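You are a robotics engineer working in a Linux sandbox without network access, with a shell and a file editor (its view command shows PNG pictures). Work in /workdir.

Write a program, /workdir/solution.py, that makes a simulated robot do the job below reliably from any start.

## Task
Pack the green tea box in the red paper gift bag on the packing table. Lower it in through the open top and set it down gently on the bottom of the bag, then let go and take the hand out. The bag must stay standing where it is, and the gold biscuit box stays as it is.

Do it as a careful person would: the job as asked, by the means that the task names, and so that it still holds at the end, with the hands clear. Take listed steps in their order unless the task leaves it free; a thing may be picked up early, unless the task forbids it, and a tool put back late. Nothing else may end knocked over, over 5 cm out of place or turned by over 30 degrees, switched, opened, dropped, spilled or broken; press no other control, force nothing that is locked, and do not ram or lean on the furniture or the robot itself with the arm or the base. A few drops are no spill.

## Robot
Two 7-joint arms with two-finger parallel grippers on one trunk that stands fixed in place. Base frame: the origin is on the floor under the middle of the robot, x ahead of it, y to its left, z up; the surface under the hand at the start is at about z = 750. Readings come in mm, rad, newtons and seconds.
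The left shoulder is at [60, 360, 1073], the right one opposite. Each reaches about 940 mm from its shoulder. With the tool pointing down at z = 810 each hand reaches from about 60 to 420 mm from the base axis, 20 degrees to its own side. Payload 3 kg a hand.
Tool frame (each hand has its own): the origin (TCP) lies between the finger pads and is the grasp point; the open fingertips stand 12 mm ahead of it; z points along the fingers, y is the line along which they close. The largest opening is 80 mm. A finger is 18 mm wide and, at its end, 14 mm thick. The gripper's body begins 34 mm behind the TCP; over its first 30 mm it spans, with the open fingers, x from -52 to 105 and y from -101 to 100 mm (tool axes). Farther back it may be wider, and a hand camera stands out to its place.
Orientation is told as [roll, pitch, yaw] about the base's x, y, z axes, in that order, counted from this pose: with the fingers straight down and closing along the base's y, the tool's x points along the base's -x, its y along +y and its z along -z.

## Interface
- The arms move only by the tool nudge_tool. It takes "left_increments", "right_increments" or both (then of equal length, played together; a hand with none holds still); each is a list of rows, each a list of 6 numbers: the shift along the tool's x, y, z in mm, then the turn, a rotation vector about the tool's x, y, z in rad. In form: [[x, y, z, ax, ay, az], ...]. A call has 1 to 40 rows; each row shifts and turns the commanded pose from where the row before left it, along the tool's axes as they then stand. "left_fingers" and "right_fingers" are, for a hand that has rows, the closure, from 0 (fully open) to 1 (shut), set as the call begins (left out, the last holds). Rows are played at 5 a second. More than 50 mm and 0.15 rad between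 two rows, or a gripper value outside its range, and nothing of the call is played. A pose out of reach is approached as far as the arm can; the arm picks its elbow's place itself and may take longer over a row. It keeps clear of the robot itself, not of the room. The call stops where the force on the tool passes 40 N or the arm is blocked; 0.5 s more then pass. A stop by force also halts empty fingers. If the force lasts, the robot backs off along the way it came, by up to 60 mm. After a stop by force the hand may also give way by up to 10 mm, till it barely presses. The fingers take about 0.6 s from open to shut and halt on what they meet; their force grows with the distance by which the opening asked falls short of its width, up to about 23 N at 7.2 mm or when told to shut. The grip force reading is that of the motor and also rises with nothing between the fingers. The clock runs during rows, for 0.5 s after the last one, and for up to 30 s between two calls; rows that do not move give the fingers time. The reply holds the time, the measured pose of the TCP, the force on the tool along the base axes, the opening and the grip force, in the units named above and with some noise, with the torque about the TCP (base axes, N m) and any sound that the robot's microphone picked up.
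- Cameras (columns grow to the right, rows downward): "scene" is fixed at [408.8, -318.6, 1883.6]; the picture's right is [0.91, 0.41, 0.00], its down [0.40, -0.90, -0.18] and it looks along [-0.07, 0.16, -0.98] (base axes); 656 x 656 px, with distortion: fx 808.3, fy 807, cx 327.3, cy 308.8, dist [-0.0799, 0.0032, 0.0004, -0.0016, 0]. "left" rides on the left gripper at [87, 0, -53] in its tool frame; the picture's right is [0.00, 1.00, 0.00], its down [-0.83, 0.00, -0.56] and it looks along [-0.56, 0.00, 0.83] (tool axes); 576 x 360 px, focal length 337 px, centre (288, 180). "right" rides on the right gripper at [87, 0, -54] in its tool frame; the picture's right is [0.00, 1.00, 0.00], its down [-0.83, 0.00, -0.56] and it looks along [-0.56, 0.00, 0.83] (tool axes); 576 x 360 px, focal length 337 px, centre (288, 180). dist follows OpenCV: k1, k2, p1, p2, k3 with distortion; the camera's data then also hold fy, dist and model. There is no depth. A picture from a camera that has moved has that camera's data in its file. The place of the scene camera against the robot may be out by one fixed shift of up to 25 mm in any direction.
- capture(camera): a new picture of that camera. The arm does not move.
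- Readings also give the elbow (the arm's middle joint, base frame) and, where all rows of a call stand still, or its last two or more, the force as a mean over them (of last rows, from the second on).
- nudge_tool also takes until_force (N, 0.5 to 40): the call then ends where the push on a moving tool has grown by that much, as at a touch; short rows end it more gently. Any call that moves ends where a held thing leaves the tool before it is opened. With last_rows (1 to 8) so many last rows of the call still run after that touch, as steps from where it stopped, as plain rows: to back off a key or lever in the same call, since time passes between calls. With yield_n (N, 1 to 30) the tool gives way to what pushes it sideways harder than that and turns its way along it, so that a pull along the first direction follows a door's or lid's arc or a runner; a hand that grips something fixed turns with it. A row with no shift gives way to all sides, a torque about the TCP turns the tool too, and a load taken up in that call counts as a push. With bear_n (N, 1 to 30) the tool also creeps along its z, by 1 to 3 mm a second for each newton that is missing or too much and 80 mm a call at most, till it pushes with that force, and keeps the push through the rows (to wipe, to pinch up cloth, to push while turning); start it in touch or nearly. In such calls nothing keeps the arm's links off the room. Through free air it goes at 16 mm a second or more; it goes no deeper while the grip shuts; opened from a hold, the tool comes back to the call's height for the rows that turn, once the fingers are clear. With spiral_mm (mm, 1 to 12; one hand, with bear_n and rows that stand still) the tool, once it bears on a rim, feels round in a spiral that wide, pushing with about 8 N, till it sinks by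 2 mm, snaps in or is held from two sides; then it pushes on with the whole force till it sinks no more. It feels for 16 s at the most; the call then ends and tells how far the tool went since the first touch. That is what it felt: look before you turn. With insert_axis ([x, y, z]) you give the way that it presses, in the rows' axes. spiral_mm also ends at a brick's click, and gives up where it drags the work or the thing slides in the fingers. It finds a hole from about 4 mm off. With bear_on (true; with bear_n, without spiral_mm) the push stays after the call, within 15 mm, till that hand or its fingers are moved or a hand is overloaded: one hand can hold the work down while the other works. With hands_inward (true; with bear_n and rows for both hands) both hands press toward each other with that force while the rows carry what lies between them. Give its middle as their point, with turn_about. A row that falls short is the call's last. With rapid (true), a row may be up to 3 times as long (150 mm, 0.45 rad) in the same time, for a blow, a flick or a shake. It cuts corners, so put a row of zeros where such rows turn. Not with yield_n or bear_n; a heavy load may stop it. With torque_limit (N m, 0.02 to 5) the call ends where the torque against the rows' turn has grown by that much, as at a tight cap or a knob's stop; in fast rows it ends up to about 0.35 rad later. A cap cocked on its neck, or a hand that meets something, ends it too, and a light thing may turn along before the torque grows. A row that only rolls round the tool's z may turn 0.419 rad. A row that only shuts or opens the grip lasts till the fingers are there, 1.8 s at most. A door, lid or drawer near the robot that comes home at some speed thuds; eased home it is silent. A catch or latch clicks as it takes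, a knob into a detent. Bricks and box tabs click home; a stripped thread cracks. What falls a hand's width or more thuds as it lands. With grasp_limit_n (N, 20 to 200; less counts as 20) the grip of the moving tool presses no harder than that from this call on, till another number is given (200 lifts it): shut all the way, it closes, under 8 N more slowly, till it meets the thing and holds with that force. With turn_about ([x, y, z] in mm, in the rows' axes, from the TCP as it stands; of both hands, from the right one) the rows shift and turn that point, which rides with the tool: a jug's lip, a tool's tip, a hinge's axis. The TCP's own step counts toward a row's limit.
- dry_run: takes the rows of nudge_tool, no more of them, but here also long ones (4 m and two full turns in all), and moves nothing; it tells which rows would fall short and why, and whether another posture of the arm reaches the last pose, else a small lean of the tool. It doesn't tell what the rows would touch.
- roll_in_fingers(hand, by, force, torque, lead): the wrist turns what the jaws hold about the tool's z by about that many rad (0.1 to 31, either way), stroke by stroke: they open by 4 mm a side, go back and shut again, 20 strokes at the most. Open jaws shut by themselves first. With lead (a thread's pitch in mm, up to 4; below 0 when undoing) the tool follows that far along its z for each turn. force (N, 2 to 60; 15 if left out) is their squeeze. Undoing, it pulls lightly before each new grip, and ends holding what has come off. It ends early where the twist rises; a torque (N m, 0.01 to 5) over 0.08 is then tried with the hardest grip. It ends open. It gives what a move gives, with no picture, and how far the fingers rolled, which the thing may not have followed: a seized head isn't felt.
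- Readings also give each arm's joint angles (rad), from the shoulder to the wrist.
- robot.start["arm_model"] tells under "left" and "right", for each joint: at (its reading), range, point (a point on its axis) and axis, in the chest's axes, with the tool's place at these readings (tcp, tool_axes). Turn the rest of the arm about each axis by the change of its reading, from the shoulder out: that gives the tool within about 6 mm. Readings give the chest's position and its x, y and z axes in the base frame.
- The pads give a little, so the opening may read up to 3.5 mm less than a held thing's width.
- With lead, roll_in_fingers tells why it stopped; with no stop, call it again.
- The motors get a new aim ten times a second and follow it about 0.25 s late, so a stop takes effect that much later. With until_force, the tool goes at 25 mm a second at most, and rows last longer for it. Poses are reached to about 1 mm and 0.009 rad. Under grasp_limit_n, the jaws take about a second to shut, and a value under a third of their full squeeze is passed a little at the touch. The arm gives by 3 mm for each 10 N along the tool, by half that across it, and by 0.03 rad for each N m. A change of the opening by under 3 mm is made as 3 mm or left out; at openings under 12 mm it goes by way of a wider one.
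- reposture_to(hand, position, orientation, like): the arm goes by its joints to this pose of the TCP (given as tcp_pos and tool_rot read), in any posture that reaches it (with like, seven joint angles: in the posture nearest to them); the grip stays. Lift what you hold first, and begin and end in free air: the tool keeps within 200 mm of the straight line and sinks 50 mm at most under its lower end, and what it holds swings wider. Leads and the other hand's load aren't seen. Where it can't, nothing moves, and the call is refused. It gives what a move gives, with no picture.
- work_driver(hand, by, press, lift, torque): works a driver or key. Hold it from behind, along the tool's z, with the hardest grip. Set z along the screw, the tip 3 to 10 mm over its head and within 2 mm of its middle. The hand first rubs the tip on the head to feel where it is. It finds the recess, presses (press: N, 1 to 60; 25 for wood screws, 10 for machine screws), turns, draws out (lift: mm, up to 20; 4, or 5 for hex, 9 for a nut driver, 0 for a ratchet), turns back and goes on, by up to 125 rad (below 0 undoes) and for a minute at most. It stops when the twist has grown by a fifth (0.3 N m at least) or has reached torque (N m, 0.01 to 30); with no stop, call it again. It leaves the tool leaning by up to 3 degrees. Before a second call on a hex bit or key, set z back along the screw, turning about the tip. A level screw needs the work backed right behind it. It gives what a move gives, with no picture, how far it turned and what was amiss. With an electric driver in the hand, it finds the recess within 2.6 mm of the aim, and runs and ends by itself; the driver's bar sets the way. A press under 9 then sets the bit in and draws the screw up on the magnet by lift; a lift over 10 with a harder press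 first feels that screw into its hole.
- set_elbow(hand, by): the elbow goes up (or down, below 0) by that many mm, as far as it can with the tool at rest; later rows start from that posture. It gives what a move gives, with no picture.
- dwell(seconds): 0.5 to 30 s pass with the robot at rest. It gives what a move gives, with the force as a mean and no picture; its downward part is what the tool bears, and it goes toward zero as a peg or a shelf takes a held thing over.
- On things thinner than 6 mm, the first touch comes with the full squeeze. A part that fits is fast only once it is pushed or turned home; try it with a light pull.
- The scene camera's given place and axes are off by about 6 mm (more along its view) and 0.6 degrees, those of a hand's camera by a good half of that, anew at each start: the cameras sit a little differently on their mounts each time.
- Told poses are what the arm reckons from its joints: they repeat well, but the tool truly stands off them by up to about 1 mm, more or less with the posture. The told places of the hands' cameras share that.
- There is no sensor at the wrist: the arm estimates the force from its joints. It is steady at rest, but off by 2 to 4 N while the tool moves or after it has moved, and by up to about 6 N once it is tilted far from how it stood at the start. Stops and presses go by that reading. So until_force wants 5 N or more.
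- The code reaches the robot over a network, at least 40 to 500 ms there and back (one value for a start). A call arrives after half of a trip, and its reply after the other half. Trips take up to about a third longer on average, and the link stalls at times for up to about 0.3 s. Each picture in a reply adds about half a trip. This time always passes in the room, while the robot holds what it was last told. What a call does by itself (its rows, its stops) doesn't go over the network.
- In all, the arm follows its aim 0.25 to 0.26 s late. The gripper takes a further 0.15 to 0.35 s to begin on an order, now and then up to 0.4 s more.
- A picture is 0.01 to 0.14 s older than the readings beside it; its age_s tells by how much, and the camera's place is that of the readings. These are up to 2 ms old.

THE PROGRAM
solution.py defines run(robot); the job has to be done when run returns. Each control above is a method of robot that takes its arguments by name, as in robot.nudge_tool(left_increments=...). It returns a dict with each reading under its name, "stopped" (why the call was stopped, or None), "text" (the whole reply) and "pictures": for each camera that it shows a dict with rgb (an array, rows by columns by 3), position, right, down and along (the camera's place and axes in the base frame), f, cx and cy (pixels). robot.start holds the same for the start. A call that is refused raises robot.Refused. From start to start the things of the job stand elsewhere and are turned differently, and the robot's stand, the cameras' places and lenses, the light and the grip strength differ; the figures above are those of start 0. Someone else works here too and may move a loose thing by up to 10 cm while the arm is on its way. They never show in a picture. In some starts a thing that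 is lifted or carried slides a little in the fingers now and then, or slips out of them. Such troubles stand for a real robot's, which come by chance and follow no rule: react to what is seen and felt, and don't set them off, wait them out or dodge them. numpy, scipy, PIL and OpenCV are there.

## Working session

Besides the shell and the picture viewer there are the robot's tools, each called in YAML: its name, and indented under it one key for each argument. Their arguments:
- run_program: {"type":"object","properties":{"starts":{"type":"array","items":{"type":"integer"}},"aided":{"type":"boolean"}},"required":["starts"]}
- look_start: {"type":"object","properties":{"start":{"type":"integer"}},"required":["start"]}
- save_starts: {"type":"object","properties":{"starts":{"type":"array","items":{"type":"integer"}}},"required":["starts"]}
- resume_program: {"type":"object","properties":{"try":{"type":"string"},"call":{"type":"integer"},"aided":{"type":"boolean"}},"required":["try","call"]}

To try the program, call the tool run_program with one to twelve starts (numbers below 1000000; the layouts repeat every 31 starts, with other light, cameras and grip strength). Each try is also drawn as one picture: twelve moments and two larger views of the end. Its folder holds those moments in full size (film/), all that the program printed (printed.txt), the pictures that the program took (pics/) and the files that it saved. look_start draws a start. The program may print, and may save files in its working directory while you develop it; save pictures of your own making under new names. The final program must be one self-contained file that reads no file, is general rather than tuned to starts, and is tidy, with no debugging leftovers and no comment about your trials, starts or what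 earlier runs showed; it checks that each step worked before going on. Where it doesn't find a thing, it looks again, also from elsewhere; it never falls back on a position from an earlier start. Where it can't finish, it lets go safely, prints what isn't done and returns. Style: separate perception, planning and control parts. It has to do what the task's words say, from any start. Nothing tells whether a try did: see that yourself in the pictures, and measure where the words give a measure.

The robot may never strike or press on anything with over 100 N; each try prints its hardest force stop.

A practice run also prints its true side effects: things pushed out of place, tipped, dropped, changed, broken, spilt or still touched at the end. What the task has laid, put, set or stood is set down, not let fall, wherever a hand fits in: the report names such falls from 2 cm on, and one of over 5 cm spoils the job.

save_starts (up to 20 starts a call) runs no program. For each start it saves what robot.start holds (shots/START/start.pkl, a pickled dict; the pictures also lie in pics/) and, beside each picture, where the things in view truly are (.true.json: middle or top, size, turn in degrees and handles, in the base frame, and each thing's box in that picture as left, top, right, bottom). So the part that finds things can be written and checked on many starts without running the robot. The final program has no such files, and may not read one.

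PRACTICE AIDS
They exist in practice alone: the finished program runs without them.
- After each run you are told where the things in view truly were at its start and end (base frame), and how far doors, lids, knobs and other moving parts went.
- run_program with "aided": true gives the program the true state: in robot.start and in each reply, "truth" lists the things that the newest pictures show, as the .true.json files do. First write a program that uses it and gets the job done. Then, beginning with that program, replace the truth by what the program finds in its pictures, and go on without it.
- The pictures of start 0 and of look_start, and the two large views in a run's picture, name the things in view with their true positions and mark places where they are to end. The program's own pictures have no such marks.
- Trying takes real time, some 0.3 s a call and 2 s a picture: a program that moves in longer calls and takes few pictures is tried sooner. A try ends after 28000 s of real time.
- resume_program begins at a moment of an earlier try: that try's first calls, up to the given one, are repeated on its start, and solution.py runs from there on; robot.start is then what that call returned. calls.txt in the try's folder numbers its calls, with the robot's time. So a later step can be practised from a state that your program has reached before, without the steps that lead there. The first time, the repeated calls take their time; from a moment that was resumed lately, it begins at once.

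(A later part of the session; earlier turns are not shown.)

```bash
cd /workdir && cat src/1_perception.py
```

```text
# ======================================================================================================
# Perception
# ======================================================================================================

MOUNT_SPREAD = np.array([2.0, 2.0, 4.0, 0.002, 0.002, 0.004])   # how far a camera may sit off its told place
FINGER_LINE = 0.22        # a hand camera sees its own fingers below this many focal lengths under the centre
GLOSS_SINE = 0.7          # an upright printed face mirrors the table unless it is seen more steeply than this
PAD_OUTLINE = np.array([[10, 0, 7.8], [10, 8.5, 7.8], [10, 8.5, -7], [10, 7.5, -7], [1, 7.5, -7]])
PAD_EDGES = ((0, 1), (1, 2), (3, 4))
WORKSPACE = ((100.0, 1200.0), (-1050.0, 1050.0))


class View:
    """One picture with its camera, and maps of the colours that matter."""

    def __init__(self, picture, on_hand, mount):
        self.origin = np.array(picture["position"], float)
        self.axes = Rotation.from_matrix(np.column_stack([picture[k] for k in ("right", "down", "along")])).as_matrix()
        self.mount = mount
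        self.lens = np.array([[picture["f"], 0, picture["cx"]],
                              [0, picture.get("fy", picture["f"]), picture["cy"]], [0, 0, 1]], float)
        self.distortion = np.array(picture.get("dist", np.zeros(5)), float)
        self.height, self.width = picture["rgb"].shape[:2]
        self.free_rows = min(self.height, int(picture["cy"] + FINGER_LINE * picture["f"])) if on_hand else self.height

        light = np.log(cv2.GaussianBlur(picture["rgb"].astype(np.float32), (0, 0), 0.7) + 4)
        self.brightness = light[..., 1]
        self.redness, self.blueness = light[..., 0] - light[..., 1], light[..., 2] - light[..., 1]
        wood = (np.abs(self.redness - 0.2) < 0.12) & (np.abs(self.blueness + 0.55) < 0.25)
        self.wood_blueness = float(np.median(self.blueness[wood])) if wood.sum() > 500 else -0.55
        self.grey = (self.blueness > self.wood_blueness + 0.33) & (np.abs(self.redness) < 0.3)
        self.white = self.grey & (self.brightness > np.median(self.brightness) - 0.2)
        self.magenta = self.redness + 0.5 * self.blueness
        vivid = np.clip(np.minimum(-self.magenta - 0.2, -self.redness + 0.05) / 0.4, 0, 1)
        in_glare = np.clip(np.minimum(-self.redness, 0.3 - self.blueness) / 0.25, 0, 1)
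        near_vivid = cv2.dilate(cv2.erode((vivid > 0.5).astype(np.uint8), np.ones((3, 3))), np.ones((63, 63)))
        self.green = np.maximum(vivid, in_glare * near_vivid)
        self.gold = (np.clip((self.wood_blueness - self.blueness - 0.12) / 0.36, 0, 1)
                     * np.clip((0.65 - self.redness) / 0.2, 0, 1) * np.clip((self.redness + 0.05) / 0.15, 0, 1))
        self.red = (self.redness > 0.5) & (self.magenta > 0.2)
        self.paper = (self.blueness > -0.42) & (np.abs(self.redness - 0.03) < 0.15)
        self.warmth = np.clip(self.redness - 0.3 * self.blueness, 0, 0.9)

    def mounted(self, mount):
        view = copy(self)
        view.mount = mount
        return view

    def frame(self, mount=None):
        """The camera's origin and axes, corrected for how it sits on its mount."""
        mount = self.mount if mount is None else mount
        return self.origin + self.axes @ mount[:3], self.axes @ turn_matrix(mount[3:])

    def project(self, points, mount=None):
        """Pixels of points; far outside the picture for what is behind or beside the camera."""
        origin, axes = self.frame(mount)
        local = (points - origin) @ axes
        x, y = np.clip(local[:, :2] / np.maximum(local[:, 2:], 1.0), -50, 50).T
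        k1, k2, p1, p2, k3 = self.distortion
        r = np.minimum(x * x + y * y, 1.0)
        scale = 1 + r * (k1 + r * (k2 + r * k3))
        near = r < 1.0
        u = x * scale + near * (2 * p1 * x * y + p2 * (r + 2 * x * x))
        v = y * scale + near * (2 * p2 * x * y + p1 * (r + 2 * y * y))
        return np.column_stack([u, v]) * np.diag(self.lens)[:2] + self.lens[:2, 2] - 0.5

    def on_level(self, pixels, z):
        """Where the rays of the pixels meet the level z."""
        origin, axes = self.frame()
        flat = cv2.undistortPoints(np.reshape(pixels, (-1, 1, 2)) + 0.5, self.lens, self.distortion)[:, 0]
        rays = np.column_stack([flat, np.ones(len(flat))]) @ axes.T
        return origin + rays * ((z - origin[2]) / np.minimum(rays[:, 2:], -1e-3))

    def shows(self, pixels, margin=0.0, rows=None):
        limit = np.array([self.width, rows or self.free_rows]) - 1 - margin
        return np.all((pixels >= margin) & (pixels <= limit), axis=-1)

    @staticmethod
    def sample(image, pixels):
        return map_coordinates(np.asarray(image, np.float32), [pixels[..., 1], pixels[..., 0]], order=1, mode="nearest")


def in_workspace(point):
    return all(low < value < high for value, (low, high) in zip(point, WORKSPACE))


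def level_grid(cell, z, border=0.0):
    """Points all over the workspace at that height, by x and y."""
    xs, ys = (np.arange(low - border, high + border, cell) for low, high in WORKSPACE)
    return np.stack(np.meshgrid(xs, ys, [z], indexing="ij"), axis=-1)[:, :, 0]


# ---- Fitting outlines to edges -----------------------------------------------------------------------

@dataclass
class Outline:
    """Samples on the edges of a model, each a weighted mean of the model's vertices."""
    weights: np.ndarray
    pixels: np.ndarray
    normals: np.ndarray

    @staticmethod
    def of(view, vertices, edges, count):
        """Sample each edge (from, to, a point on its inner side) count(from, to) times; the normals point outward."""
        weights, tangents, insides = [np.zeros((0, len(vertices)))], [np.zeros((0, 3))], [np.zeros((0, 3))]
        for a, b, inside in edges:
            share = np.linspace(0, 1, 2 * count(a, b) + 1)[1::2]
            rows = np.zeros((len(share), len(vertices)))
            rows[:, a], rows[:, b] = 1 - share, share
            weights.append(rows)
            tangents.append(np.tile(vertices[b] - vertices[a], (len(share), 1)))
            insides.append(np.tile(inside, (len(share), 1)))
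        weights, tangents, insides = np.vstack(weights), np.vstack(tangents), np.vstack(insides)
        points = weights @ vertices
        pixels = view.project(points)
        normals = (view.project(points + 0.01 * tangents) - pixels)[:, ::-1] * [1, -1]
        normals /= np.linalg.norm(normals, axis=1, keepdims=True) + 1e-9
        inward = view.project(points + 0.01 * (insides - points)) - pixels
        normals *= -np.sign(np.sum(normals * inward, axis=1, keepdims=True))
        return Outline(weights, pixels, normals)

    def select(self, keep):
        return Outline(self.weights[keep], self.pixels[keep], self.normals[keep])

    def snapped(self, image, reach, least_step):
        """The samples moved along their normals to where the image rises most; those without an edge go."""
        offsets = np.arange(-reach - 2, reach + 2.1, 0.5)
        line = self.pixels[:, None] + offsets[:, None] * self.normals[:, None]
        beside = self.normals[:, None, ::-1] * [1, -1]
        profile = sum(View.sample(image, line + k * beside) for k in (-1, 0, 1)) / 3
        step, offsets = profile[:, 6:] - profile[:, :-6], offsets[3:-3]
        best = np.argmax((step * (1 - 0.3 * np.abs(offsets) / reach))[:, 1:-1], axis=1) + 1
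        before, peak, after = (step[np.arange(len(best)), best + k] for k in (-1, 0, 1))
        fraction = np.clip(0.25 * (after - before) / np.maximum(2 * peak - before - after, 1e-6), -0.5, 0.5)
        pixels = self.pixels + (offsets[best] + fraction)[:, None] * self.normals
        return Outline(self.weights, pixels, self.normals).select(peak > least_step)

    def misfit(self, view, vertices, mount=None):
        return np.sum((view.project(self.weights @ vertices, mount) - self.pixels) * self.normals, axis=1)


def robust(misfit, scale):
    """Residuals whose squares grow only slowly beyond scale."""
    return np.sign(misfit) * scale * np.sqrt(np.log1p((misfit / scale) ** 2))


def solve(residuals, start, spread):
    """Least squares for a correction that is expected to stay within spread of zero."""
    def with_prior(scaled):
        return np.concatenate([residuals(scaled * spread), scaled])

    return least_squares(with_prior, start / spread, method="lm", max_nfev=400).x * spread


# ---- The hand camera's place on its mount ------------------------------------------------------------

def fit_mount(view, tool, opening):
    """The correction to a hand camera's told place that puts the black finger pads where it sees them, or None."""
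    pad = PAD_OUTLINE + [0, opening / 2, 0]
    pads = [tool.point + (pad * [1, side, 1]) @ tool.axes.T for side in (1, -1)]
    vertices = np.vstack(pads)
    edges = [(len(pad) * k + a, len(pad) * k + b, pads[k].mean(axis=0)) for k in (0, 1) for a, b in PAD_EDGES]
    outline = Outline.of(view, vertices, edges, lambda a, b: 12)

    def contrast(mount):
        pixels = view.project(outline.weights @ vertices, mount)
        outside, inside = (view.sample(view.brightness, pixels + k * outline.normals) for k in (4, -4))
        return np.clip(outside - inside, -0.7, 0.7).sum()

    across, along = np.arange(-7.5, 8, 1.5), np.arange(-12, 13, 3)
    mount = max((np.array([*shift, 0, 0, 0]) for shift in product(across, across, along)), key=contrast)
    for reach in (6, 4, 3):
        outline = Outline.of(view.mounted(mount), vertices, edges, lambda a, b: 12)
        found = outline.select(view.shows(outline.pixels, 3, view.height)).snapped(view.brightness, reach, 0.2)
        mount = solve(lambda x: robust(found.misfit(view, vertices, x), reach / 4), mount, MOUNT_SPREAD)
    return mount if np.sum(np.abs(found.misfit(view, vertices, mount)) < 1.0) > 36 else None


# ---- Boxes -------------------------------------------------------------------------------------------

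def faces_shown(view, block):
    """By corner and axis, whether that face is in sight, and whether it shows the box's colour for sure."""
    eye, size = (view.frame()[0] - block.centre) @ block.axes, np.array(block.size)
    ahead = 2 * Block.SIGNS * eye - size / 2
    glossy = (size == size.min()) & (np.abs(block.axes[2]) < 0.7)
    return ahead > 0, ahead > glossy * GLOSS_SINE * np.linalg.norm(eye)


def silhouette(view, block):
    """The edges of a box that bound its colour in the picture."""
    (in_sight, coloured), corners, edges = faces_shown(view, block), block.corners, []
    for a, (axis, step) in product(range(8), enumerate((4, 2, 1))):
        faces = [other for other in range(3) if other != axis and in_sight[a, other]]
        if not a & step and len(faces) == 1 and coloured[a, faces[0]]:
            edges.append((a, a + step, corners[coloured[:, faces[0]]].mean(axis=0)))
    pixels = view.project(corners)
    counts = np.clip(cdist(pixels, pixels) / 3, 1, 120).astype(int)
    return Outline.of(view, corners, edges, lambda a, b: counts[a, b])


def fit_block(view, colour, make_block, spread, reaches, rows=None):
    """Fit make_block(x) to the border of a colour; gives the block and how many samples were (matched, in view)."""
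    x = np.zeros(len(spread))
    for reach in reaches:
        outline = silhouette(view, make_block(x))
        outline = outline.select(view.shows(outline.pixels, 3, rows))
        edges = outline.snapped(-colour, reach, 0.25)
        if len(edges.pixels) < 10:
            return make_block(x), 0, len(outline.pixels)
        x = solve(lambda y: robust(edges.misfit(view, make_block(y).corners), reach / 3), x, np.array(spread))
    block = make_block(x)
    return block, int(np.sum(np.abs(edges.misfit(view, block.corners)) < reaches[-1] / 2)), len(outline.pixels)


def drawn(view, block, faces):
    """The mask of where the picture would show those faces, each given as a choice of corners."""
    mask = np.zeros((view.height, view.width), np.uint8)
    corners = np.round(view.project(block.corners) * 8).astype(np.int32)
    for face in faces:
        if face.any():
            cv2.fillConvexPoly(mask, cv2.convexHull(corners[face]), 1, shift=3)
    return mask[:view.free_rows] > 0


def overlap(view, block, blob):
    """How well a box and a patch of its colour cover each other, from 0 to 1."""
    coloured, whole = drawn(view, block, faces_shown(view, block)[1].T), drawn(view, block, [np.ones(8, bool)])
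    blob = blob[:view.free_rows]
    return np.sum(whole & blob) / max(np.sum(coloured | blob), 1)


def colour_blobs(view, colour, areas=(1200, 60000)):
    """The patches of a colour within reach whose area lies in that range, as (mask, middle pixel); largest first."""
    mask = cv2.morphologyEx((colour > 0.5).astype(np.uint8), cv2.MORPH_OPEN, np.ones((3, 3)))
    mask = cv2.morphologyEx(mask, cv2.MORPH_CLOSE, np.ones((5, 5)))
    mask[view.free_rows:] = 0
    count, labels, stats, middles = cv2.connectedComponentsWithStats(mask)
    blobs = []
    for i in sorted(range(1, count), key=lambda i: -stats[i, cv2.CC_STAT_AREA]):
        place = view.on_level(middles[i], TABLE_Z + 70)[0]
        area = stats[i, cv2.CC_STAT_AREA] * (np.linalg.norm(place - view.origin) / view.lens[0, 0]) ** 2
        if in_workspace(place) and areas[0] < area < areas[1]:
            blobs.append((labels == i, middles[i]))
    return blobs[:4]


@dataclass
class Sighting:
    block: Block
    match: float      # 0 to 1: how well the cuboid explains the picture
    whole: bool       # all of it lies in the picture


def sight_box(view, colour, sizes):
    """The best explanation of a colour in the picture by a box resting on the table, or None."""
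    sightings = []
    for (blob, middle), size in product(colour_blobs(view, colour), sizes):
        places = view.on_level(np.array([middle, middle]), TABLE_Z + size[2] * np.array([[0.6], [0.9]]))
        guesses = [Block.resting(place, yaw, size) for place in places for yaw in np.arange(0, np.pi, np.pi / 18)]
        for guess in sorted(guesses, key=lambda block: -overlap(view, block, blob))[:2]:
            sighting = refit_box(view, colour, guess)
            sighting.match = (sighting.match + overlap(view, sighting.block, blob)) / 2
            sightings.append(sighting)
    return max(sightings, key=lambda s: s.match, default=None)


def sight_tea(view):
    return sight_box(view, view.green, (UPRIGHT, ON_SIDE, FLAT))


def sight_gold(view):
    """Depending on the light, the gold box is much or only a little yellower than the wood."""
    sightings = (sight_box(view, np.minimum(gain * view.gold, 1), (UPRIGHT,)) for gain in (1.0, 1.6))
    return max(filter(None, sightings), key=lambda sighting: sighting.match, default=None)


def best_box(sightings, least_match):
    """The box of the best sighting that is good enough, or None; one that is cut off counts for less."""
    good = [sighting for sighting in sightings if sighting and sighting.match > least_match]
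    return max(good, key=lambda sighting: sighting.match + 0.3 * sighting.whole).block if good else None


def refit_box(view, colour, guess, reaches=(10, 6, 3)):
    """Fit the place and turn of a resting box, starting from a guess."""
    def moved(x):
        return Block.resting(guess.centre[:2] + x[:2], guess.yaw + x[2], guess.size)

    block, matched, in_view = fit_block(view, colour, moved, (20.0, 20.0, 0.3), reaches)
    return Sighting(block, matched / max(in_view, 30), bool(view.shows(view.project(block.corners), 2).all()))


def fills_picture(view):
    """Whether the tea box is so near that hardly anything shows beside it; its nearest edge may then look black."""
    return np.mean((view.green > 0.5) | (view.brightness < 2.8)) > 0.88


def sight_held_box(view, tool, expected):
    """The box between the fingers, in the tool's frame, or None; it can only slide and swing in their plane."""
    def moved(x):
        swing = turn_matrix([0, x[3], 0])
        return Block(swing @ expected.centre + x[:3], swing @ expected.axes, expected.size).carried_by(tool)

    spread, reaches = (10.0, 3.0, 10.0, 0.2), (90, 60, 40, 20, 10, 6)
    block, matched, in_view = fit_block(view, view.green, moved, spread, reaches, view.height)
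    seen = matched > max(0.5 * in_view, 30) or (in_view < 60 and fills_picture(view))
    return block.seen_from(tool) if seen else None


# ---- The pen -----------------------------------------------------------------------------------------

def pen_match(view, pen):
    """How well the picture shows a bright barrel and a dark cap there, with no grey beside them, from 0 to 1."""
    def mean(image, ends, across):
        spots = np.array(list(product(np.linspace(*ends, 12), across, [0])))
        return view.sample(image, view.project(pen.centre + spots @ pen.axes.T)).mean()

    barrel, cap, middle = (-58, 14), (25, 62), (-4, 0, 4)
    contrast = mean(view.brightness, barrel, middle) - mean(view.brightness, cap, middle)
    return min(mean(view.grey, barrel, middle), mean(view.grey, cap, middle) + 0.3, contrast / 0.8,
               1.2 - mean(view.grey, (-60, 60), (-18, 18)))


def sight_pen(view):
    """The pen, found by its barrel, if all of it lies in the picture; else None."""
    matches = {}
    for blob, _ in colour_blobs(view, view.white, (600, 2600)):
        points = view.on_level(np.argwhere(blob)[:, ::-1].astype(float), TABLE_Z + PEN[2] / 2)
        middle, sides, angle = cv2.minAreaRect(points[:, :2].astype(np.float32))
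        for yaw in np.radians(angle + 90 * np.argmax(sides) + np.array([0, 180])):
            pen = Block.resting(at_height(middle, 0) + BARREL_BEHIND * direction(yaw), yaw, PEN)
            if abs(max(sides) - BARREL_LENGTH) < 12 and view.shows(view.project(pen.corners)).all():
                matches[pen] = pen_match(view, pen)
    return max((pen for pen in matches if matches[pen] > 0.8), key=matches.get, default=None)


# ---- The bag -----------------------------------------------------------------------------------------

def guess_bag(view):
    """Search the level of the rim for a red line round a pale inside; gives (score, bag)."""
    cell, half = 6.0, 36
    grid = level_grid(cell, RIM_Z, 200.0)
    pixels = view.project(grid.reshape(-1, 3))
    seen = view.shows(pixels)

    ridge = cv2.morphologyEx(view.redness, cv2.MORPH_TOPHAT, np.ones((7, 7))) > 0.15
    red = (view.red | (ridge & (view.redness > 0.28))).astype(np.uint8)
    border = cv2.dilate(red, np.ones((7, 7))) & cv2.dilate(view.paper.astype(np.uint8), np.ones((9, 9)))
    line, inside = ((view.sample(image, pixels) * seen).reshape(grid.shape[:2]).astype(np.float32)
                    for image in (border, view.paper - 0.7 - view.red))
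    line = cv2.GaussianBlur(cv2.dilate(line, np.ones((2, 2)), anchor=(0, 0)), (0, 0), 0.8)

    best = (-np.inf, None)
    for yaw in np.arange(0, np.pi, np.pi / 45):
        corners = np.round((RIM_OUTLINE @ yaw_matrix(yaw)[:2, :2].T / cell + half)[:, ::-1]).astype(np.int32)
        ring, area = np.zeros((2, 2 * half + 1, 2 * half + 1), np.float32)
        cv2.polylines(ring, [corners], True, 1)
        cv2.fillPoly(area, [corners], 1)
        score = cv2.filter2D(line, -1, ring / ring.sum()) + 0.6 * cv2.filter2D(inside, -1, area / area.sum())
        if score.max() > best[0]:
            centre = grid[np.unravel_index(np.argmax(score), score.shape)]
            best = (float(score.max()), Bag(centre, yaw if direction(yaw + np.pi / 2) @ centre > 0 else yaw - np.pi))
    return best


@dataclass
class RimFit:
    bag: Bag
    match: float      # the share of the rim in view that was found where the fit has it
    length: float     # how much of the rim was found there
    ends: float       # how much of that lies on the folded ends, which fix the place along the bag


def fit_rim(view, guess, reaches=(14, 9, 5, 3), spacing=5.0):
    """Fit the bag's place to the line where its lining ends, starting from a guess."""
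    def moved(x):
        return Bag(guess.centre + [x[0], x[1], 0], guess.yaw + x[2])

    hidden = cv2.dilate((view.green > 0.5).astype(np.uint8), np.ones((9, 9)))
    x = np.zeros(3)
    for reach in reaches:
        rim = moved(x).rim
        edges = [(i, (i + 1) % len(rim), rim.mean(axis=0)) for i in range(len(rim))]
        outline = Outline.of(view, rim, edges, lambda a, b: round(np.linalg.norm(rim[a] - rim[b]) / spacing))
        outline = outline.select(view.shows(outline.pixels, 4) & (view.sample(hidden, outline.pixels) < 0.5))
        found = outline.snapped(view.warmth, reach, 0.1)
        if len(found.pixels) < 10:
            return RimFit(guess, 0.0, 0.0, 0.0)
        x = solve(lambda y: robust(found.misfit(view, moved(y).rim), reach / 3), x, np.array([30.0, 30.0, 0.2]))
    good = np.abs(found.misfit(view, moved(x).rim)) < 2.5
    on_ends = found.weights @ (np.abs(RIM_OUTLINE[:, 1]) < 60) > 0
    return RimFit(moved(x), good.sum() / len(outline.pixels), spacing * good.sum(), spacing * np.sum(good & on_ends))


def shows_in_place(view, bag):
    """Whether the little of the rim that a close picture shows, a piece of an end among it, lies where it should."""
    fit = fit_rim(view, bag, (20, 12, 6, 4), 1.5)
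    return fit.match > 0.85 and fit.ends > 5 and displacement(fit.bag, bag, 100.0) < 10


# ---- The table ---------------------------------------------------------------------------------------

def plain_wood(view):
    """The mask of where a picture shows the table's wood, smooth and of the same hue as round about."""
    wood = (view.redness > 0.05) & (view.redness < 0.45) & (np.abs(view.blueness - view.wood_blueness) < 0.3)
    smooth = cv2.morphologyEx(view.brightness, cv2.MORPH_GRADIENT, np.ones((3, 3))) < 0.3
    hue = np.clip(128 + 400 * cv2.GaussianBlur(view.magenta, (0, 0), 2), 0, 255).astype(np.uint8)
    other_wood = cv2.morphologyEx(cv2.subtract(hue, cv2.medianBlur(hue, 71)), cv2.MORPH_OPEN, np.ones((9, 9))) > 18
    return cv2.erode((wood & smooth & ~other_wood).astype(np.uint8), np.ones((3, 3)))


class Clutter:
    """What may lie round a thing: the space, as high as small things get, that no picture sees through."""
    CELL, LEVELS = 5.0, TABLE_Z + np.array([0.0, 20.0, 35.0, 55.0, 85.0])

    def __init__(self, views, thing):
        grid = level_grid(self.CELL, TABLE_Z)
        points, woods = grid.reshape(-1, 3), [plain_wood(view) for view in views]
        self.corner, self.rooms = grid[0, 0, :2], []
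        free = (thing.distance(points) < 20.0).reshape(grid.shape[:2]).astype(np.uint8)
        for level in self.LEVELS[:-1]:
            for view, wood in zip(views, woods):
                pixels = view.project(points + (level - TABLE_Z) * UP)
                free |= (view.shows(pixels) & (view.sample(wood, pixels) > 0.5)).reshape(free.shape)
            free = cv2.morphologyEx(free, cv2.MORPH_CLOSE, np.ones((3, 3)))
            free = cv2.morphologyEx(free, cv2.MORPH_OPEN, np.ones((5, 5)))
            patches = cv2.connectedComponents(free, connectivity=4)[1]
            free = (patches == patches.flat[np.argmin(thing.distance(points + UP))]).astype(np.uint8)
            self.rooms.append(self.CELL * cv2.distanceTransform(free, cv2.DIST_L2, 5))

    def distance(self, points):
        cells = (points[:, :2] - self.corner).T / self.CELL
        return np.min([np.hypot(map_coordinates(room, cells, order=1), np.maximum(points[:, 2] - top, 0))
                       for room, top in zip(self.rooms, self.LEVELS[1:])], axis=0)
```

```bash
cd /workdir && cat dev/tail.py dev/build.sh dev/ed.py dev/logsheet.py; ls runs | tail -20
```

```text
# ---------------- development tail ----------------
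import pickle as _pickle, time as _time
np.set_printoptions(suppress=True, linewidth=200, precision=1)
_PICS = []
import builtins as _bi
_LOG = open("log.txt", "w")
def print(*a):
    _bi.print(*a, file=_LOG, flush=True)
    if not str(a[0]).startswith(" "): _bi.print(*a)
def _truth(reply):
    t = reply.get("truth")
    if not t: return ""
    out = []
    for x in (t["things"] if isinstance(t, dict) else t):
        if x["name"] == "tea box": out.append(f"tea {x.get('centre')} y{x.get('yaw')} t{x.get('tilt')}")
        if x["name"] == "red gift bag": out.append(f"bag {np.mean(x['corners'], axis=0) if 'corners' in x else x.get('centre')} top {x.get('top_z')}")
    return " TRUE " + "; ".join(out)
_nudge = Body.nudge
def nudge(self, hand, rows, **o):
    try: return _nudge(self, hand, rows, **o)
    finally:
        r = self.readings; p = self.pose(hand)
        print(f"  t{r['time']:.0f} {hand[0]} {len(rows)}r {p.point} hd{np.degrees(wrap(p.heading)):.0f} ln{np.degrees(p.lean):.0f} w{r[hand+'_gripper_width']} F{r[hand+'_wrist_force']} q{np.round(r[hand+'_joint angles'],2).tolist()}", (r['stopped'] or '')[:110], ('TEXT ' + ' | '.join(l for l in r['text'].split('\n') if not l.startswith(('left_', 'right_', 'chest', 'time')))[:400]) if any(k in r['text'] for k in ('short', 'reach', 'sound', 'heard', 'thud', 'block')) else '')
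Body.nudge = nudge
def picture(self, camera):
    r = self.robot.capture(camera=camera); p = dict(r["pictures"][camera])
    print(f"  pic{len(_PICS)} {camera}{_truth(r)}")
    _PICS.append(dict(p, cam=camera, state={k: v for k, v in self.readings.items() if k not in ('pictures', 'text', 'truth')}, truth=r.get("truth")))
    return p
Body.picture = picture
def _log(name, show):
    f = globals()[name]
    def g(*a, **k):
        r = f(*a, **k); print(f"    {name}:", show(r, *a)); return r
    globals()[name] = g
_b = lambda b: f"{b.centre} y{np.degrees(wrap(b.yaw, np.pi)):.1f}"
_log("fit_rim", lambda r, *a: f"{_b(r.bag)} m{r.match:.2f} len{r.length:.0f} ends{r.ends:.0f}")
_log("sight_box", lambda r, v, c, s: r and f"{'tea' if len(s) > 1 else 'gold'} {_b(r.block)} m{r.match:.2f} {r.whole}")
_log("sight_held_box", lambda r, v, t, e: r and f"d{r.centre - e.centre} swing{np.degrees(turn_vector(r.axes @ e.axes.T)[1]):.1f}")
_log("fit_mount", lambda r, *a: r if r is None else r[:3])
_log("plan_giving_way", lambda r, *a: r and r.end.pose.point)
_refit = refit_box
def refit_box(v, c, g, *a):
    r = _refit(v, c, g, *a)
    if a: print(f"    refit: {_b(r.block)} m{r.match:.2f}")
    return r
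_hover = Job.hover_over_bag
def hover(self, hand):
    p = plan_packing(self.body.stance(hand), self.scene)
    if p: print(f"    entry side {p.entry.side} tw{np.degrees(p.entry.twist):.0f} ease{np.degrees(p.entry.ease):.0f} rim{p.rim_gap:.1f} q{np.round(p.descent.end.joints, 2).tolist()}")
    return _hover(self, hand)
Job.hover_over_bag = hover
_choose = Job.choose_step
def choose(self):
    st = _choose(self)
    if isinstance(st, (Tip, Drag)): print(f"{type(st).__name__} {st.stroke.hand[0]} gap{gap_to(st.stroke.spheres, self.scene.bystanders):.0f} ln{np.degrees(st.stroke.end.pose.lean):.0f} {_b(self.scene.tea)} to {_b(st.after)}")
    else:
        g = st.pick.grip
        print(f"{type(st).__name__} h{self.scene.tea.size[2]:.0f} {st.pick.approach.hand[0]} ln{np.degrees(g.lean):.0f} o{g.offset:.0f} w{g.opening:.0f} gap{gap_to(st.pick.descent.spheres, self.scene.bystanders):.0f}" + (f" to {st.carry.end.pose.point[:2]}" if isinstance(st, Move) else ""))
    return st
Job.choose_step = choose
_assume = Body.assume
def assume(self, st):
    h = st.chain.hand; q = self.joints(h); _assume(self, st)
    if np.abs(st.joints - q).max() > 0.1: print(f"  reposture {h} {np.round(q, 2).tolist()} -> {np.round(self.joints(h), 2).tolist()} asked {np.round(st.joints, 2).tolist()} t{self.readings['time']}")
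Body.assume = assume
def run(robot):
    try: Job(robot).run()
    finally: _pickle.dump(_PICS, open("pics.pkl", "wb"))
_log("sight_pen", lambda r, *a: r and f"{r.centre} y{np.degrees(wrap(r.yaw)):.0f}")
_log("plan_pen_return", lambda r, *a: r and f"{r.carry.hand} ln{np.degrees(r.pick.grip.lean):.0f} o{r.pick.grip.offset:.0f} hd{np.degrees(wrap(r.pick.grip.heading)):.0f} to {r.carry.end.pose.point} up{max(lowest(s.spheres) for s in r.carry.stances) - TABLE_Z:.0f} cpu{_time.process_time():.0f}")
_lay = Job.lay_pen_back
def lay(self, pen, before):
    print(f"Pen {pen.centre} y{np.degrees(wrap(pen.yaw)):.0f} was {before.centre} y{np.degrees(wrap(before.yaw)):.0f}"); return _lay(self, pen, before)
Job.lay_pen_back = lay
#!/bin/bash
cd /workdir; cat src/[0-9]_*.py > dev/sol.py; cp dev/sol.py solution.py
if [ -n "$1" ]; then cat dev/$1 >> solution.py; fi
def sub(p,a,b):
    s=open(p).read(); assert s.count(a)==1,(p,a,s.count(a)); open(p,'w').write(s.replace(a,b))
def between(p,a,b,new):
    s=open(p).read(); i=s.index(a); j=s.index(b,i) if b else len(s); open(p,'w').write(s[:i]+new+s[j:])
H,V,P,C,J='src/0_head.py','src/1_perception.py','src/2_planning.py','src/3_control.py','src/4_job.py'
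import sys,pickle,numpy as np,cv2
from PIL import Image
P=pickle.load(open(sys.argv[1]+'/pics.pkl','rb')); ids=[]
for a in sys.argv[2].split(','):
    ids+=list(range(int(a.split('-')[0]),int(a.split('-')[1])+1)) if '-' in a else [int(a)]
cols=int(sys.argv[3]) if len(sys.argv)>3 else 4; w=1600//cols; h=w*360//576; T=[]
for i in ids:
    if i>=len(P): break
    im=P[i]['rgb'].astype(float); im=np.clip(im*min(110/im.mean(),2),0,255).astype(np.uint8)
    im=cv2.resize(im,(w,h),interpolation=cv2.INTER_AREA); cv2.putText(im,f"{i} {P[i]['cam'][0]} t{P[i]['state']['time']:.0f}",(3,14),0,0.5,(255,255,0),1); T.append(im)
while len(T)%cols: T.append(np.zeros_like(T[0]))
Image.fromarray(np.vstack([np.hstack(T[i:i+cols]) for i in range(0,len(T),cols)])).save(sys.argv[4] if len(sys.argv)>4 else 'dev/m.png'); print(len(P))
058_start170
058_start178
058_start188
059_start126
060_start126
061_start126
062_start126
063_start126
064_start105
064_start123
064_start126
064_start135
064_start136
064_start141
064_start151
064_start154
064_start158
064_start162
064_start177
064_start180
```

```bash
cd /workdir && grep -v '^    ' runs/064_start180/log.txt | cut -c1-210 | awk 'NR>=1' | tail -90; ls runs/064_start180; cat runs/064_start180/printed.txt | tail -30
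```

```text
  t91 l 40r [397.5 448.6 809. ] hd124 ln31 w64.0 F[0.8, -8.4, 21.4] q[0.09, 0.13, -0.42, 2.76, 1.42, 0.58, -2.65]  
  t100 l 40r [365.7 540.6 809.1] hd135 ln30 w63.9 F[-0.6, -5.9, 17.5] q[-0.06, 0.16, -0.55, 2.74, 1.35, 0.62, -2.64]  
  t105 l 24r [347.6 594.4 809.3] hd142 ln30 w63.8 F[0.5, -5.2, 17.3] q[-0.15, 0.2, -0.62, 2.69, 1.33, 0.66, -2.64]  
  t106 l 4r [346.1 595.9 888.6] hd143 ln30 w64.0 F[-0.6, 2.2, -0.3] q[-0.17, -0.16, -0.66, 2.79, 0.82, 0.6, -2.19]  
  t108 l 6r [ 346.4  596.2 1103.9] hd143 ln30 w64.0 F[-0.8, 2.1, 1.0] q[-0.44, -0.66, -0.42, 2.62, 0.3, 1.09, -1.57]  
  t114 l 26r [ 445.1   52.1 1269.4] hd-3 ln-26 w64.0 F[0.1, 2.9, 1.7] q[0.37, -0.44, 0.32, 2.12, -0.14, 1.08, -2.48]  
  pic10 left
  t124 l 40r [ 330.8  604.9 1143.3] hd-88 ln-26 w64.0 F[-0.6, 0.7, 1.6] q[-1.06, -0.39, 0.14, 2.26, 0.32, 1.64, 0.62]  
  t125 l 4r [ 322.3  647.  1133.2] hd-67 ln-26 w64.0 F[-1.4, 1.3, 0.4] q[-1.13, -0.38, 0.1, 2.29, 0.39, 1.52, 0.85]  
  pic11 left
Drag l gap47 ln15 [347.4 595.2 772.5] y19.3 to [460.  600.  772.5] y49.3
  t135 l 37r [341.7 610.9 891.1] hd109 ln15 w64.0 F[0.3, 0.5, 1.7] q[-0.36, -0.11, -0.44, 2.72, 0.31, 0.66, -2.28]  
  pic12 left
  t139 l 14r [348.5 592.  828.8] hd109 ln15 w64.0 F[-1.7, 2.4, 0.2] q[-0.3, 0.09, -0.39, 2.72, 0.61, 0.51, -2.48]  
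  t142 l 19r [350.9 587.1 809.2] hd109 ln15 w64.0 F[-0.9, 0.4, 1.8] q[-0.3, 0.16, -0.35, 2.7, 0.71, 0.48, -2.56] stopped in row 15 (left hand): the force on the tool changed by as much as was asked; the command
  t148 l 40r [408.8 590.7 809. ] hd124 ln15 w63.9 F[-0.8, 1.4, 1.6] q[-0.27, 0.24, -0.3, 2.58, 0.84, 0.45, -2.32] stopped in row 27 (left hand): the force on the tool passed its limit at 40 N (the readings are 
  t150 l 4r [408.4 591.2 893.3] hd124 ln15 w64.0 F[-0.5, 2.8, 0.1] q[-0.24, -0.04, -0.39, 2.64, 0.46, 0.59, -1.99]  
  t152 l 6r [ 407.9  590.4 1103.3] hd124 ln15 w64.0 F[-0.6, 1.0, 0.2] q[-0.32, -0.44, -0.33, 2.42, 0.13, 1.14, -1.65]  
  t157 l 22r [ 555.8   46.5 1268.2] hd177 ln-26 w64.0 F[0.0, -0.8, 0.2] q[0.33, 0.64, 0.35, 0.61, 0.05, 2.3, 0.62]  
  pic13 left
  t163 l 20r [ 448.7  628.6 1132.2] hd-146 ln-26 w64.0 F[-1.1, 1.7, 0.9] q[-0.39, 0.03, -0.22, 1.83, 0.0, 1.74, -0.01]  
  pic14 left
Tip l gap37 ln0 [394.9 596.6 772.5] y28.4 to [356.9 667.  795. ] y28.4
  t166 l 4r [ 448.8  628.5 1132.1] hd-146 ln-26 w80.0 F[-1.0, 1.7, 0.8] q[-0.39, 0.03, -0.22, 1.83, 0.0, 1.74, -0.0]  
  t169 l 13r [402.6 581.9 890.8] hd-151 ln0 w80.0 F[-0.1, 1.6, 2.6] q[-0.44, -0.06, -0.11, 2.7, -0.33, 0.52, 0.23]  
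  pic15 left
  t174 l 18r [402.8 582.5 804.4] hd-152 ln0 w80.0 F[0.4, 1.5, 0.7] q[-0.44, 0.22, -0.16, 2.67, -0.47, 0.27, 0.36]  
  t182 l 40r [340.8 698.  849.7] hd-152 ln-0 w80.0 F[-0.3, 1.3, 0.2] q[-1.46, 0.3, 0.41, 2.36, 0.51, 0.93, -0.95]  
  t186 l 14r [340.8 697.6 919.6] hd-152 ln-0 w80.0 F[-0.3, 1.9, 1.1] q[-1.46, 0.13, 0.4, 2.35, 0.53, 1.1, -0.91]  
  t188 l 6r [ 339.8  698.  1128.4] hd-152 ln0 w80.0 F[-2.2, 2.1, 0.9] q[-1.54, -0.18, 0.4, 2.12, 0.55, 1.61, -0.76]  
  t195 l 32r [ 445.5   52.6 1270.6] hd-3 ln-25 w80.0 F[0.3, 0.9, 0.8] q[-0.21, -0.61, 0.74, 2.11, 0.23, 1.1, -2.74]  
  pic16 left
  t200 l 20r [ 307.9  639.6 1150.6] hd29 ln-25 w80.0 F[-0.5, 0.2, 1.3] q[-0.56, -0.88, -0.31, 2.73, -0.13, 0.84, -3.39]  
  pic17 left
Move h90 l ln0 o0 w70 gap76 to [340. 630.]
  t205 l 4r [ 307.9  639.7 1150.4] hd29 ln-26 w70.0 F[-0.5, 0.6, 1.2] q[-0.56, -0.88, -0.31, 2.73, -0.13, 0.84, -3.39]  
  t213 l 36r [358.6 664.7 911.8] hd-152 ln0 w70.0 F[-0.5, 1.2, 1.5] q[-1.34, -0.09, 0.55, 2.63, 0.09, 0.58, -0.38]  
  pic18 left
  t217 l 18r [360.7 665.2 825.5] hd-152 ln0 w70.0 F[-1.2, 2.6, 2.0] q[-1.34, 0.21, 0.49, 2.62, -0.28, 0.34, -0.11]  
  pic19 left
  t220 l 5r [360.5 665.1 825.6] hd-152 ln0 w43.4 F[-0.4, 2.8, 1.5] q[-1.34, 0.21, 0.49, 2.62, -0.29, 0.34, -0.11]  
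  t222 l 9r [340.  630.8 847.4] hd-152 ln0 w43.0 F[-1.6, 3.9, 4.6] q[-1.36, 0.04, 0.58, 2.76, -0.05, 0.34, -0.26]  
  pic20 left
  t223 l 2r [339.8 631.  847.3] hd-152 ln0 w43.0 F[-0.3, 2.8, 0.0] q[-1.36, 0.04, 0.58, 2.76, -0.04, 0.35, -0.26] stopped in row 2 (left hand): the force on the tool changed by as much as was asked; the command
  t225 l 4r [339.8 631.  847.3] hd-152 ln0 w55.9 F[-0.4, 2.3, 0.9] q[-1.36, 0.04, 0.58, 2.76, -0.04, 0.35, -0.26]  
  t227 l 4r [339.7 629.8 931.5] hd-152 ln0 w55.9 F[-0.6, 1.7, -0.2] q[-1.27, -0.27, 0.54, 2.74, 0.23, 0.64, -0.45]  
  t228 l 5r [ 339.9  630.3 1102.1] hd-152 ln1 w55.9 F[-0.3, 0.7, 0.8] q[-1.25, -0.58, 0.43, 2.5, 0.25, 1.18, -0.5]  
  t236 l 32r [ 448.6   53.5 1272.6] hd-3 ln-25 w55.9 F[-0.3, 2.1, 0.2] q[-0.02, -0.52, 0.61, 2.1, 0.08, 1.09, -2.64]  
  pic21 left
  t241 l 20r [ 291.9  606.  1150.1] hd28 ln-26 w55.9 F[-0.9, 1.7, 0.5] q[-0.42, -1.07, -0.4, 2.8, -0.31, 0.94, -3.22]  
  pic22 left
Move h90 l ln-45 o45 w70 gap18 to [350.8 609.7]
  t244 l 4r [ 292.2  605.8 1150.2] hd28 ln-26 w70.0 F[-0.6, 1.3, 0.7] q[-0.42, -1.07, -0.4, 2.8, -0.31, 0.94, -3.22]  
  t252 l 37r [434.3 680.4 879.2] hd-152 ln-45 w70.0 F[-0.4, 0.6, 1.8] q[-1.18, 0.68, 0.61, 1.75, -0.39, 1.66, 0.1]  
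  pic23 left
  t257 l 18r [379.6 653.2 817.1] hd-152 ln-45 w70.0 F[1.4, 2.0, 2.3] q[-1.26, 0.65, 0.6, 2.0, -0.43, 1.44, 0.13]  
  pic24 left
  t259 l 5r [379.7 652.9 817.4] hd-152 ln-45 w43.4 F[0.6, 0.7, 1.6] q[-1.25, 0.65, 0.6, 2.0, -0.43, 1.44, 0.13]  
  t264 l 40r [364.7 630.7 897.5] hd-106 ln1 w18.8 F[0.4, 1.9, -1.5] q[-1.42, -0.12, 0.72, 2.7, 0.15, 0.52, 0.45] stopped in row 24 (left hand): the held thing left the tool; the commanded pose is now the measur
Setback: the load slipped out of the fingers.
  t266 l 4r [364.8 630.9 897.1] hd-106 ln1 w56.1 F[0.2, 1.6, -0.7] q[-1.42, -0.11, 0.72, 2.7, 0.15, 0.52, 0.45]  
  t268 l 6r [ 364.6  629.9 1103. ] hd-106 ln1 w56.1 F[-0.4, 2.0, -0.6] q[-1.31, -0.54, 0.52, 2.45, 0.28, 1.17, 0.32]  
  t276 l 38r [ 445.9   54.1 1269.9] hd-3 ln-26 w56.1 F[-0.3, 1.9, 1.6] q[0.1, -0.5, 0.52, 2.12, 0.02, 1.07, -2.59]  
  pic25 left
  t286 l 40r [ 369.6  641.4 1202.1] hd-109 ln-25 w56.1 F[-0.1, 0.0, 1.8] q[-1.35, -0.2, 0.46, 1.89, 0.24, 1.85, 0.34]  
  t287 l 4r [ 363.   686.3 1196.7] hd-90 ln-26 w56.1 F[-0.6, 1.2, 0.3] q[-1.4, -0.15, 0.41, 1.87, 0.3, 1.78, 0.58]  
  pic26 left
Move h90 l ln-35 o45 w70 gap7 to [329.7 650.6]
  t290 l 4r [ 363.1  686.1 1196.8] hd-90 ln-26 w70.0 F[-0.1, 0.6, 0.5] q[-1.4, -0.15, 0.41, 1.87, 0.3, 1.78, 0.58]  
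  t293 l 13r [402.7 744.7 887.3] hd-108 ln-35 w70.0 F[-2.3, 2.9, 3.5] q[-1.33, 0.53, 0.46, 1.86, -0.0, 1.37, 0.39]  
  pic27 left
  t298 l 18r [386. 697. 818.] hd-108 ln-35 w70.0 F[-0.9, 1.3, 1.2] q[-1.33, 0.55, 0.47, 2.06, -0.02, 1.15, 0.4]  
  pic28 left
  t300 l 5r [386.2 697.1 818.4] hd-108 ln-35 w43.4 F[-1.1, 1.1, 1.5] q[-1.33, 0.55, 0.47, 2.06, -0.02, 1.15, 0.4]  
  t310 l 40r [341.  660.3 896.4] hd144 ln36 w42.8 F[-1.5, 2.4, 1.0] q[-1.31, -0.0, 0.31, 2.61, 0.94, 0.83, -2.38]  
  t313 l 11r [330.4 653.7 891.2] hd117 ln55 w43.0 F[1.0, 2.4, 38.9] q[-1.48, 0.26, 0.35, 2.36, 0.67, 1.29, -2.65]  
Setback: a move of the left hand ended early (the arm fell short).
  t321 l 40r [375.7 681.1 882.7] hd-147 ln-10 w43.4 F[0.0, 3.0, 4.0] q[-1.3, 0.14, 0.51, 2.44, -0.15, 0.76, -0.09] stopped in row 37 (left hand): the force on the tool passed its limit at 43 N (the readings are
Setback: a move of the left hand ended early (stopped in row 37 (left hand): the force on the tool passed its limit at 43 N (the readings are from after the stop); the commanded pose is now the measured one).
  t323 l 20r [383.9 686.5 880.3] hd-135 ln-18 w43.2 F[0.0, 1.9, 2.8] q[-1.27, 0.23, 0.48, 2.3, -0.1, 0.94, 0.08] stopped in row 9 (left hand): the force on the tool passed its limit at 42 N (the readings are fr
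Setback: a move of the left hand ended early (stopped in row 9 (left hand): the force on the tool passed its limit at 42 N (the readings are from after the stop); the commanded pose is now the measured one).
  t325 l 14r [389.6 690.9 879. ] hd-125 ln-23 w43.2 F[-1.4, 2.7, 1.1] q[-1.26, 0.3, 0.45, 2.2, -0.04, 1.06, 0.18] stopped in row 7 (left hand): the force on the tool passed its limit at 43 N (the readings are f
Setback: a move of the left hand ended early (stopped in row 7 (left hand): the force on the tool passed its limit at 43 N (the readings are from after the stop); the commanded pose is now the measured one).
  t327 l 14r [394.4 693.9 877.7] hd-119 ln-27 w43.4 F[-0.3, 0.3, 3.8] q[-1.25, 0.35, 0.43, 2.14, -0.0, 1.13, 0.26] stopped in row 8 (left hand): the force on the tool passed its limit at 41 N (the readings are 
Setback: a move of the left hand ended early (stopped in row 8 (left hand): the force on the tool passed its limit at 41 N (the readings are from after the stop); the commanded pose is now the measured one).
  t329 l 8r [395.3 697.4 875. ] hd-115 ln-30 w43.4 F[-0.7, 1.8, -0.5] q[-1.24, 0.39, 0.41, 2.1, 0.03, 1.19, 0.3] stopped in row 5 (left hand): the force on the tool passed its limit at 47 N (the readings are fr
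Setback: a move of the left hand ended early (stopped in row 5 (left hand): the force on the tool passed its limit at 47 N (the readings are from after the stop); the commanded pose is now the measured one).
Not done: the tea box is not packed in the bag.
  t331 l 8r [397.2 699.2 873.1] hd-113 ln-31 w43.2 F[-0.2, 1.8, 4.6] q[-1.24, 0.41, 0.4, 2.07, 0.04, 1.21, 0.33] stopped in row 6 (left hand): the force on the tool passed its limit at 43 N (the readings are fr
Not done: the last checks and the clearing of the hands were cut short, as a move of the left hand ended early (stopped in row 6 (left hand): the force on the tool passed its limit at 43 N (the readings are fro
calls.txt
film
film.png
log.txt
pics
pics.pkl
printed.txt
solution.py
Pack h130 r ln22 o28 w70 gap28
Setback: the load slipped out of the fingers.
Drag l gap14 ln30 [424.3 366.6 772.5] y-6.3 to [340.  600.  772.5] y23.7
Drag l gap47 ln15 [347.4 595.2 772.5] y19.3 to [460.  600.  772.5] y49.3
Tip l gap37 ln0 [394.9 596.6 772.5] y28.4 to [356.9 667.  795. ] y28.4
Move h90 l ln0 o0 w70 gap76 to [340. 630.]
Move h90 l ln-45 o45 w70 gap18 to [350.8 609.7]
Setback: the load slipped out of the fingers.
Move h90 l ln-35 o45 w70 gap7 to [329.7 650.6]
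Setback: a move of the left hand ended early (the arm fell short).
Setback: a move of the left hand ended early (stopped in row 37 (left hand): the force on the tool passed its limit at 43 N (the readings are from after the stop); the commanded pose is now the measured one).
Setback: a move of the left hand ended early (stopped in row 9 (left hand): the force on the tool passed its limit at 42 N (the readings are from after the stop); the commanded pose is now the measured one).
Setback: a move of the left hand ended early (stopped in row 7 (left hand): the force on the tool passed its limit at 43 N (the readings are from after the stop); the commanded pose is now the measured one).
Setback: a move of the left hand ended early (stopped in row 8 (left hand): the force on the tool passed its limit at 41 N (the readings are from after the stop); the commanded pose is now the measured one).
Setback: a move of the left hand ended early (stopped in row 5 (left hand): the force on the tool passed its limit at 47 N (the readings are from after the stop); the commanded pose is now the measured one).
Not done: the tea box is not packed in the bag.
Not done: the last checks and the clearing of the hands were cut short, as a move of the left hand ended early (stopped in row 6 (left hand): the force on the tool passed its limit at 43 N (the readings are from after the stop); the commanded pose is now the measured one).
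```

```bash
cd /workdir && grep -v '^ ' runs/064_start136/log.txt | cut -c1-200; ls runs/064_start136; grep -n "sight_pen" runs/064_start136/log.txt | head -40
```

```text
Move h130 l ln0 o0 w54 gap1 to [400. -30.]
Setback: the load slipped out of the fingers.
Move h130 l ln0 o0 w54 gap1 to [400. -30.]
Setback: the load slipped out of the fingers.
Move h130 r ln0 o35 w54 gap-2 to [402.8   4.9]
Setback: the load slipped out of the fingers.
Move h130 l ln0 o18 w54 gap1 to [398.6 -47.9]
Pack h130 r ln22 o28 w70 gap30
Setback: the load slipped out of the fingers.
Pack h130 r ln22 o28 w70 gap35
Setback: the load slipped out of the fingers.
Pack h130 r ln22 o28 w70 gap39
Setback: the load slipped out of the fingers.
Pack h130 r ln22 o28 w70 gap47
Setback: the load slipped out of the fingers.
Pack h130 r ln22 o28 w70 gap56
Setback: the load slipped out of the fingers.
Drag r gap27 ln15 [560.2 139.1 772.5] y24.9 to [400.   60.  772.5] y24.9
Drag r gap46 ln15 [480.4  94.9 772.5] y22.9 to [400.   90.  772.5] y22.9
Tip r gap45 ln0 [406.3  87.2 772.5] y22.6 to [375.5 161.1 795. ] y22.6
Setback: a move of the right hand ended early (stopped in row 17 (right hand): the force on the tool changed by as much as was asked; the commanded pose now lies on the row's line, as far along as the
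Drag r gap31 ln15 [407.6  88.3 772.5] y23.2 to [400.    0.  772.5] y53.2
Drag r gap40 ln15 [395.6  11.8 772.5] y49.8 to [370.  150.  772.5] y79.8
Tip r gap21 ln0 [374.5 143.6 772.5] y70.3 to [449.8 116.7 795. ] y70.3
Move h90 l ln35 o-45 w70 gap18 to [422.4  98.3]
Setback: a move of the left hand ended early (stopped in row 15 (left hand): the force on the tool changed by as much as was asked; the commanded pose now lies on the row's line, as far along as the t
Move h90 l ln-35 o45 w70 gap13 to [450.6 100.2]
Pack h130 r ln22 o28 w70 gap59
Setback: the load slipped out of the fingers.
Pack h130 r ln22 o28 w70 gap78
Setback: the load slipped out of the fingers.
Drag r gap20 ln-45 [ 371.4 -197.8  772.5] y-74.7 to [370.  150.  772.5] y75.3
Drag l gap23 ln15 [ 374.9 -112.4  772.5] y-80.8 to [400.   60.  772.5] y-80.8
Tip l gap38 ln0 [401.6  56.2 772.5] y-79.4 to [480.2  71.  795. ] y-79.4
Move h90 r ln-35 o45 w70 gap40 to [478.8 106.7]
Pack h130 r ln22 o28 w70 gap80
Setback: the load slipped out of the fingers.
Drag r gap42 ln15 [310.9 -31.3 772.5] y29.6 to [370.    0.  772.5] y29.6
Tip r gap26 ln0 [344.  -13.8 772.5] y30.0 to [304.   55.5 795. ] y30.0
Move h90 r ln-45 o45 w70 gap73 to [392.2  83.9]
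Pack h130 r ln22 o28 w70 gap95
Setback: the load slipped out of the fingers.
Pack h130 r ln22 o28 w70 gap56
Setback: the load slipped out of the fingers.
Pack h130 r ln22 o28 w70 gap105
Setback: the box has shifted in the fingers.
Setback: the load slipped out of the fingers.
Move h90 r ln-35 o45 w70 gap13 to [332.2 -23.9]
Pack h130 r ln22 o28 w70 gap67
Setback: the load slipped out of the fingers.
Pack h130 r ln22 o28 w70 gap31
Setback: the load slipped out of the fingers.
Pack h130 r ln22 o28 w70 gap30
The tea box is packed in the bag.
Not done: the pen is not back in its place.
calls.txt
film
film.png
log.txt
pics
pics.pkl
printed.txt
solution.py
23:    sight_pen: [465.9 130.3 759.5] y-86
908:    sight_pen: None
911:    sight_pen: None
914:    sight_pen: None
918:    sight_pen: None
921:    sight_pen: None
924:    sight_pen: None
927:    sight_pen: None
930:    sight_pen: None
933:    sight_pen: None
936:    sight_pen: None
940:    sight_pen: None
945:    sight_pen: None
948:    sight_pen: None
951:    sight_pen: None
```

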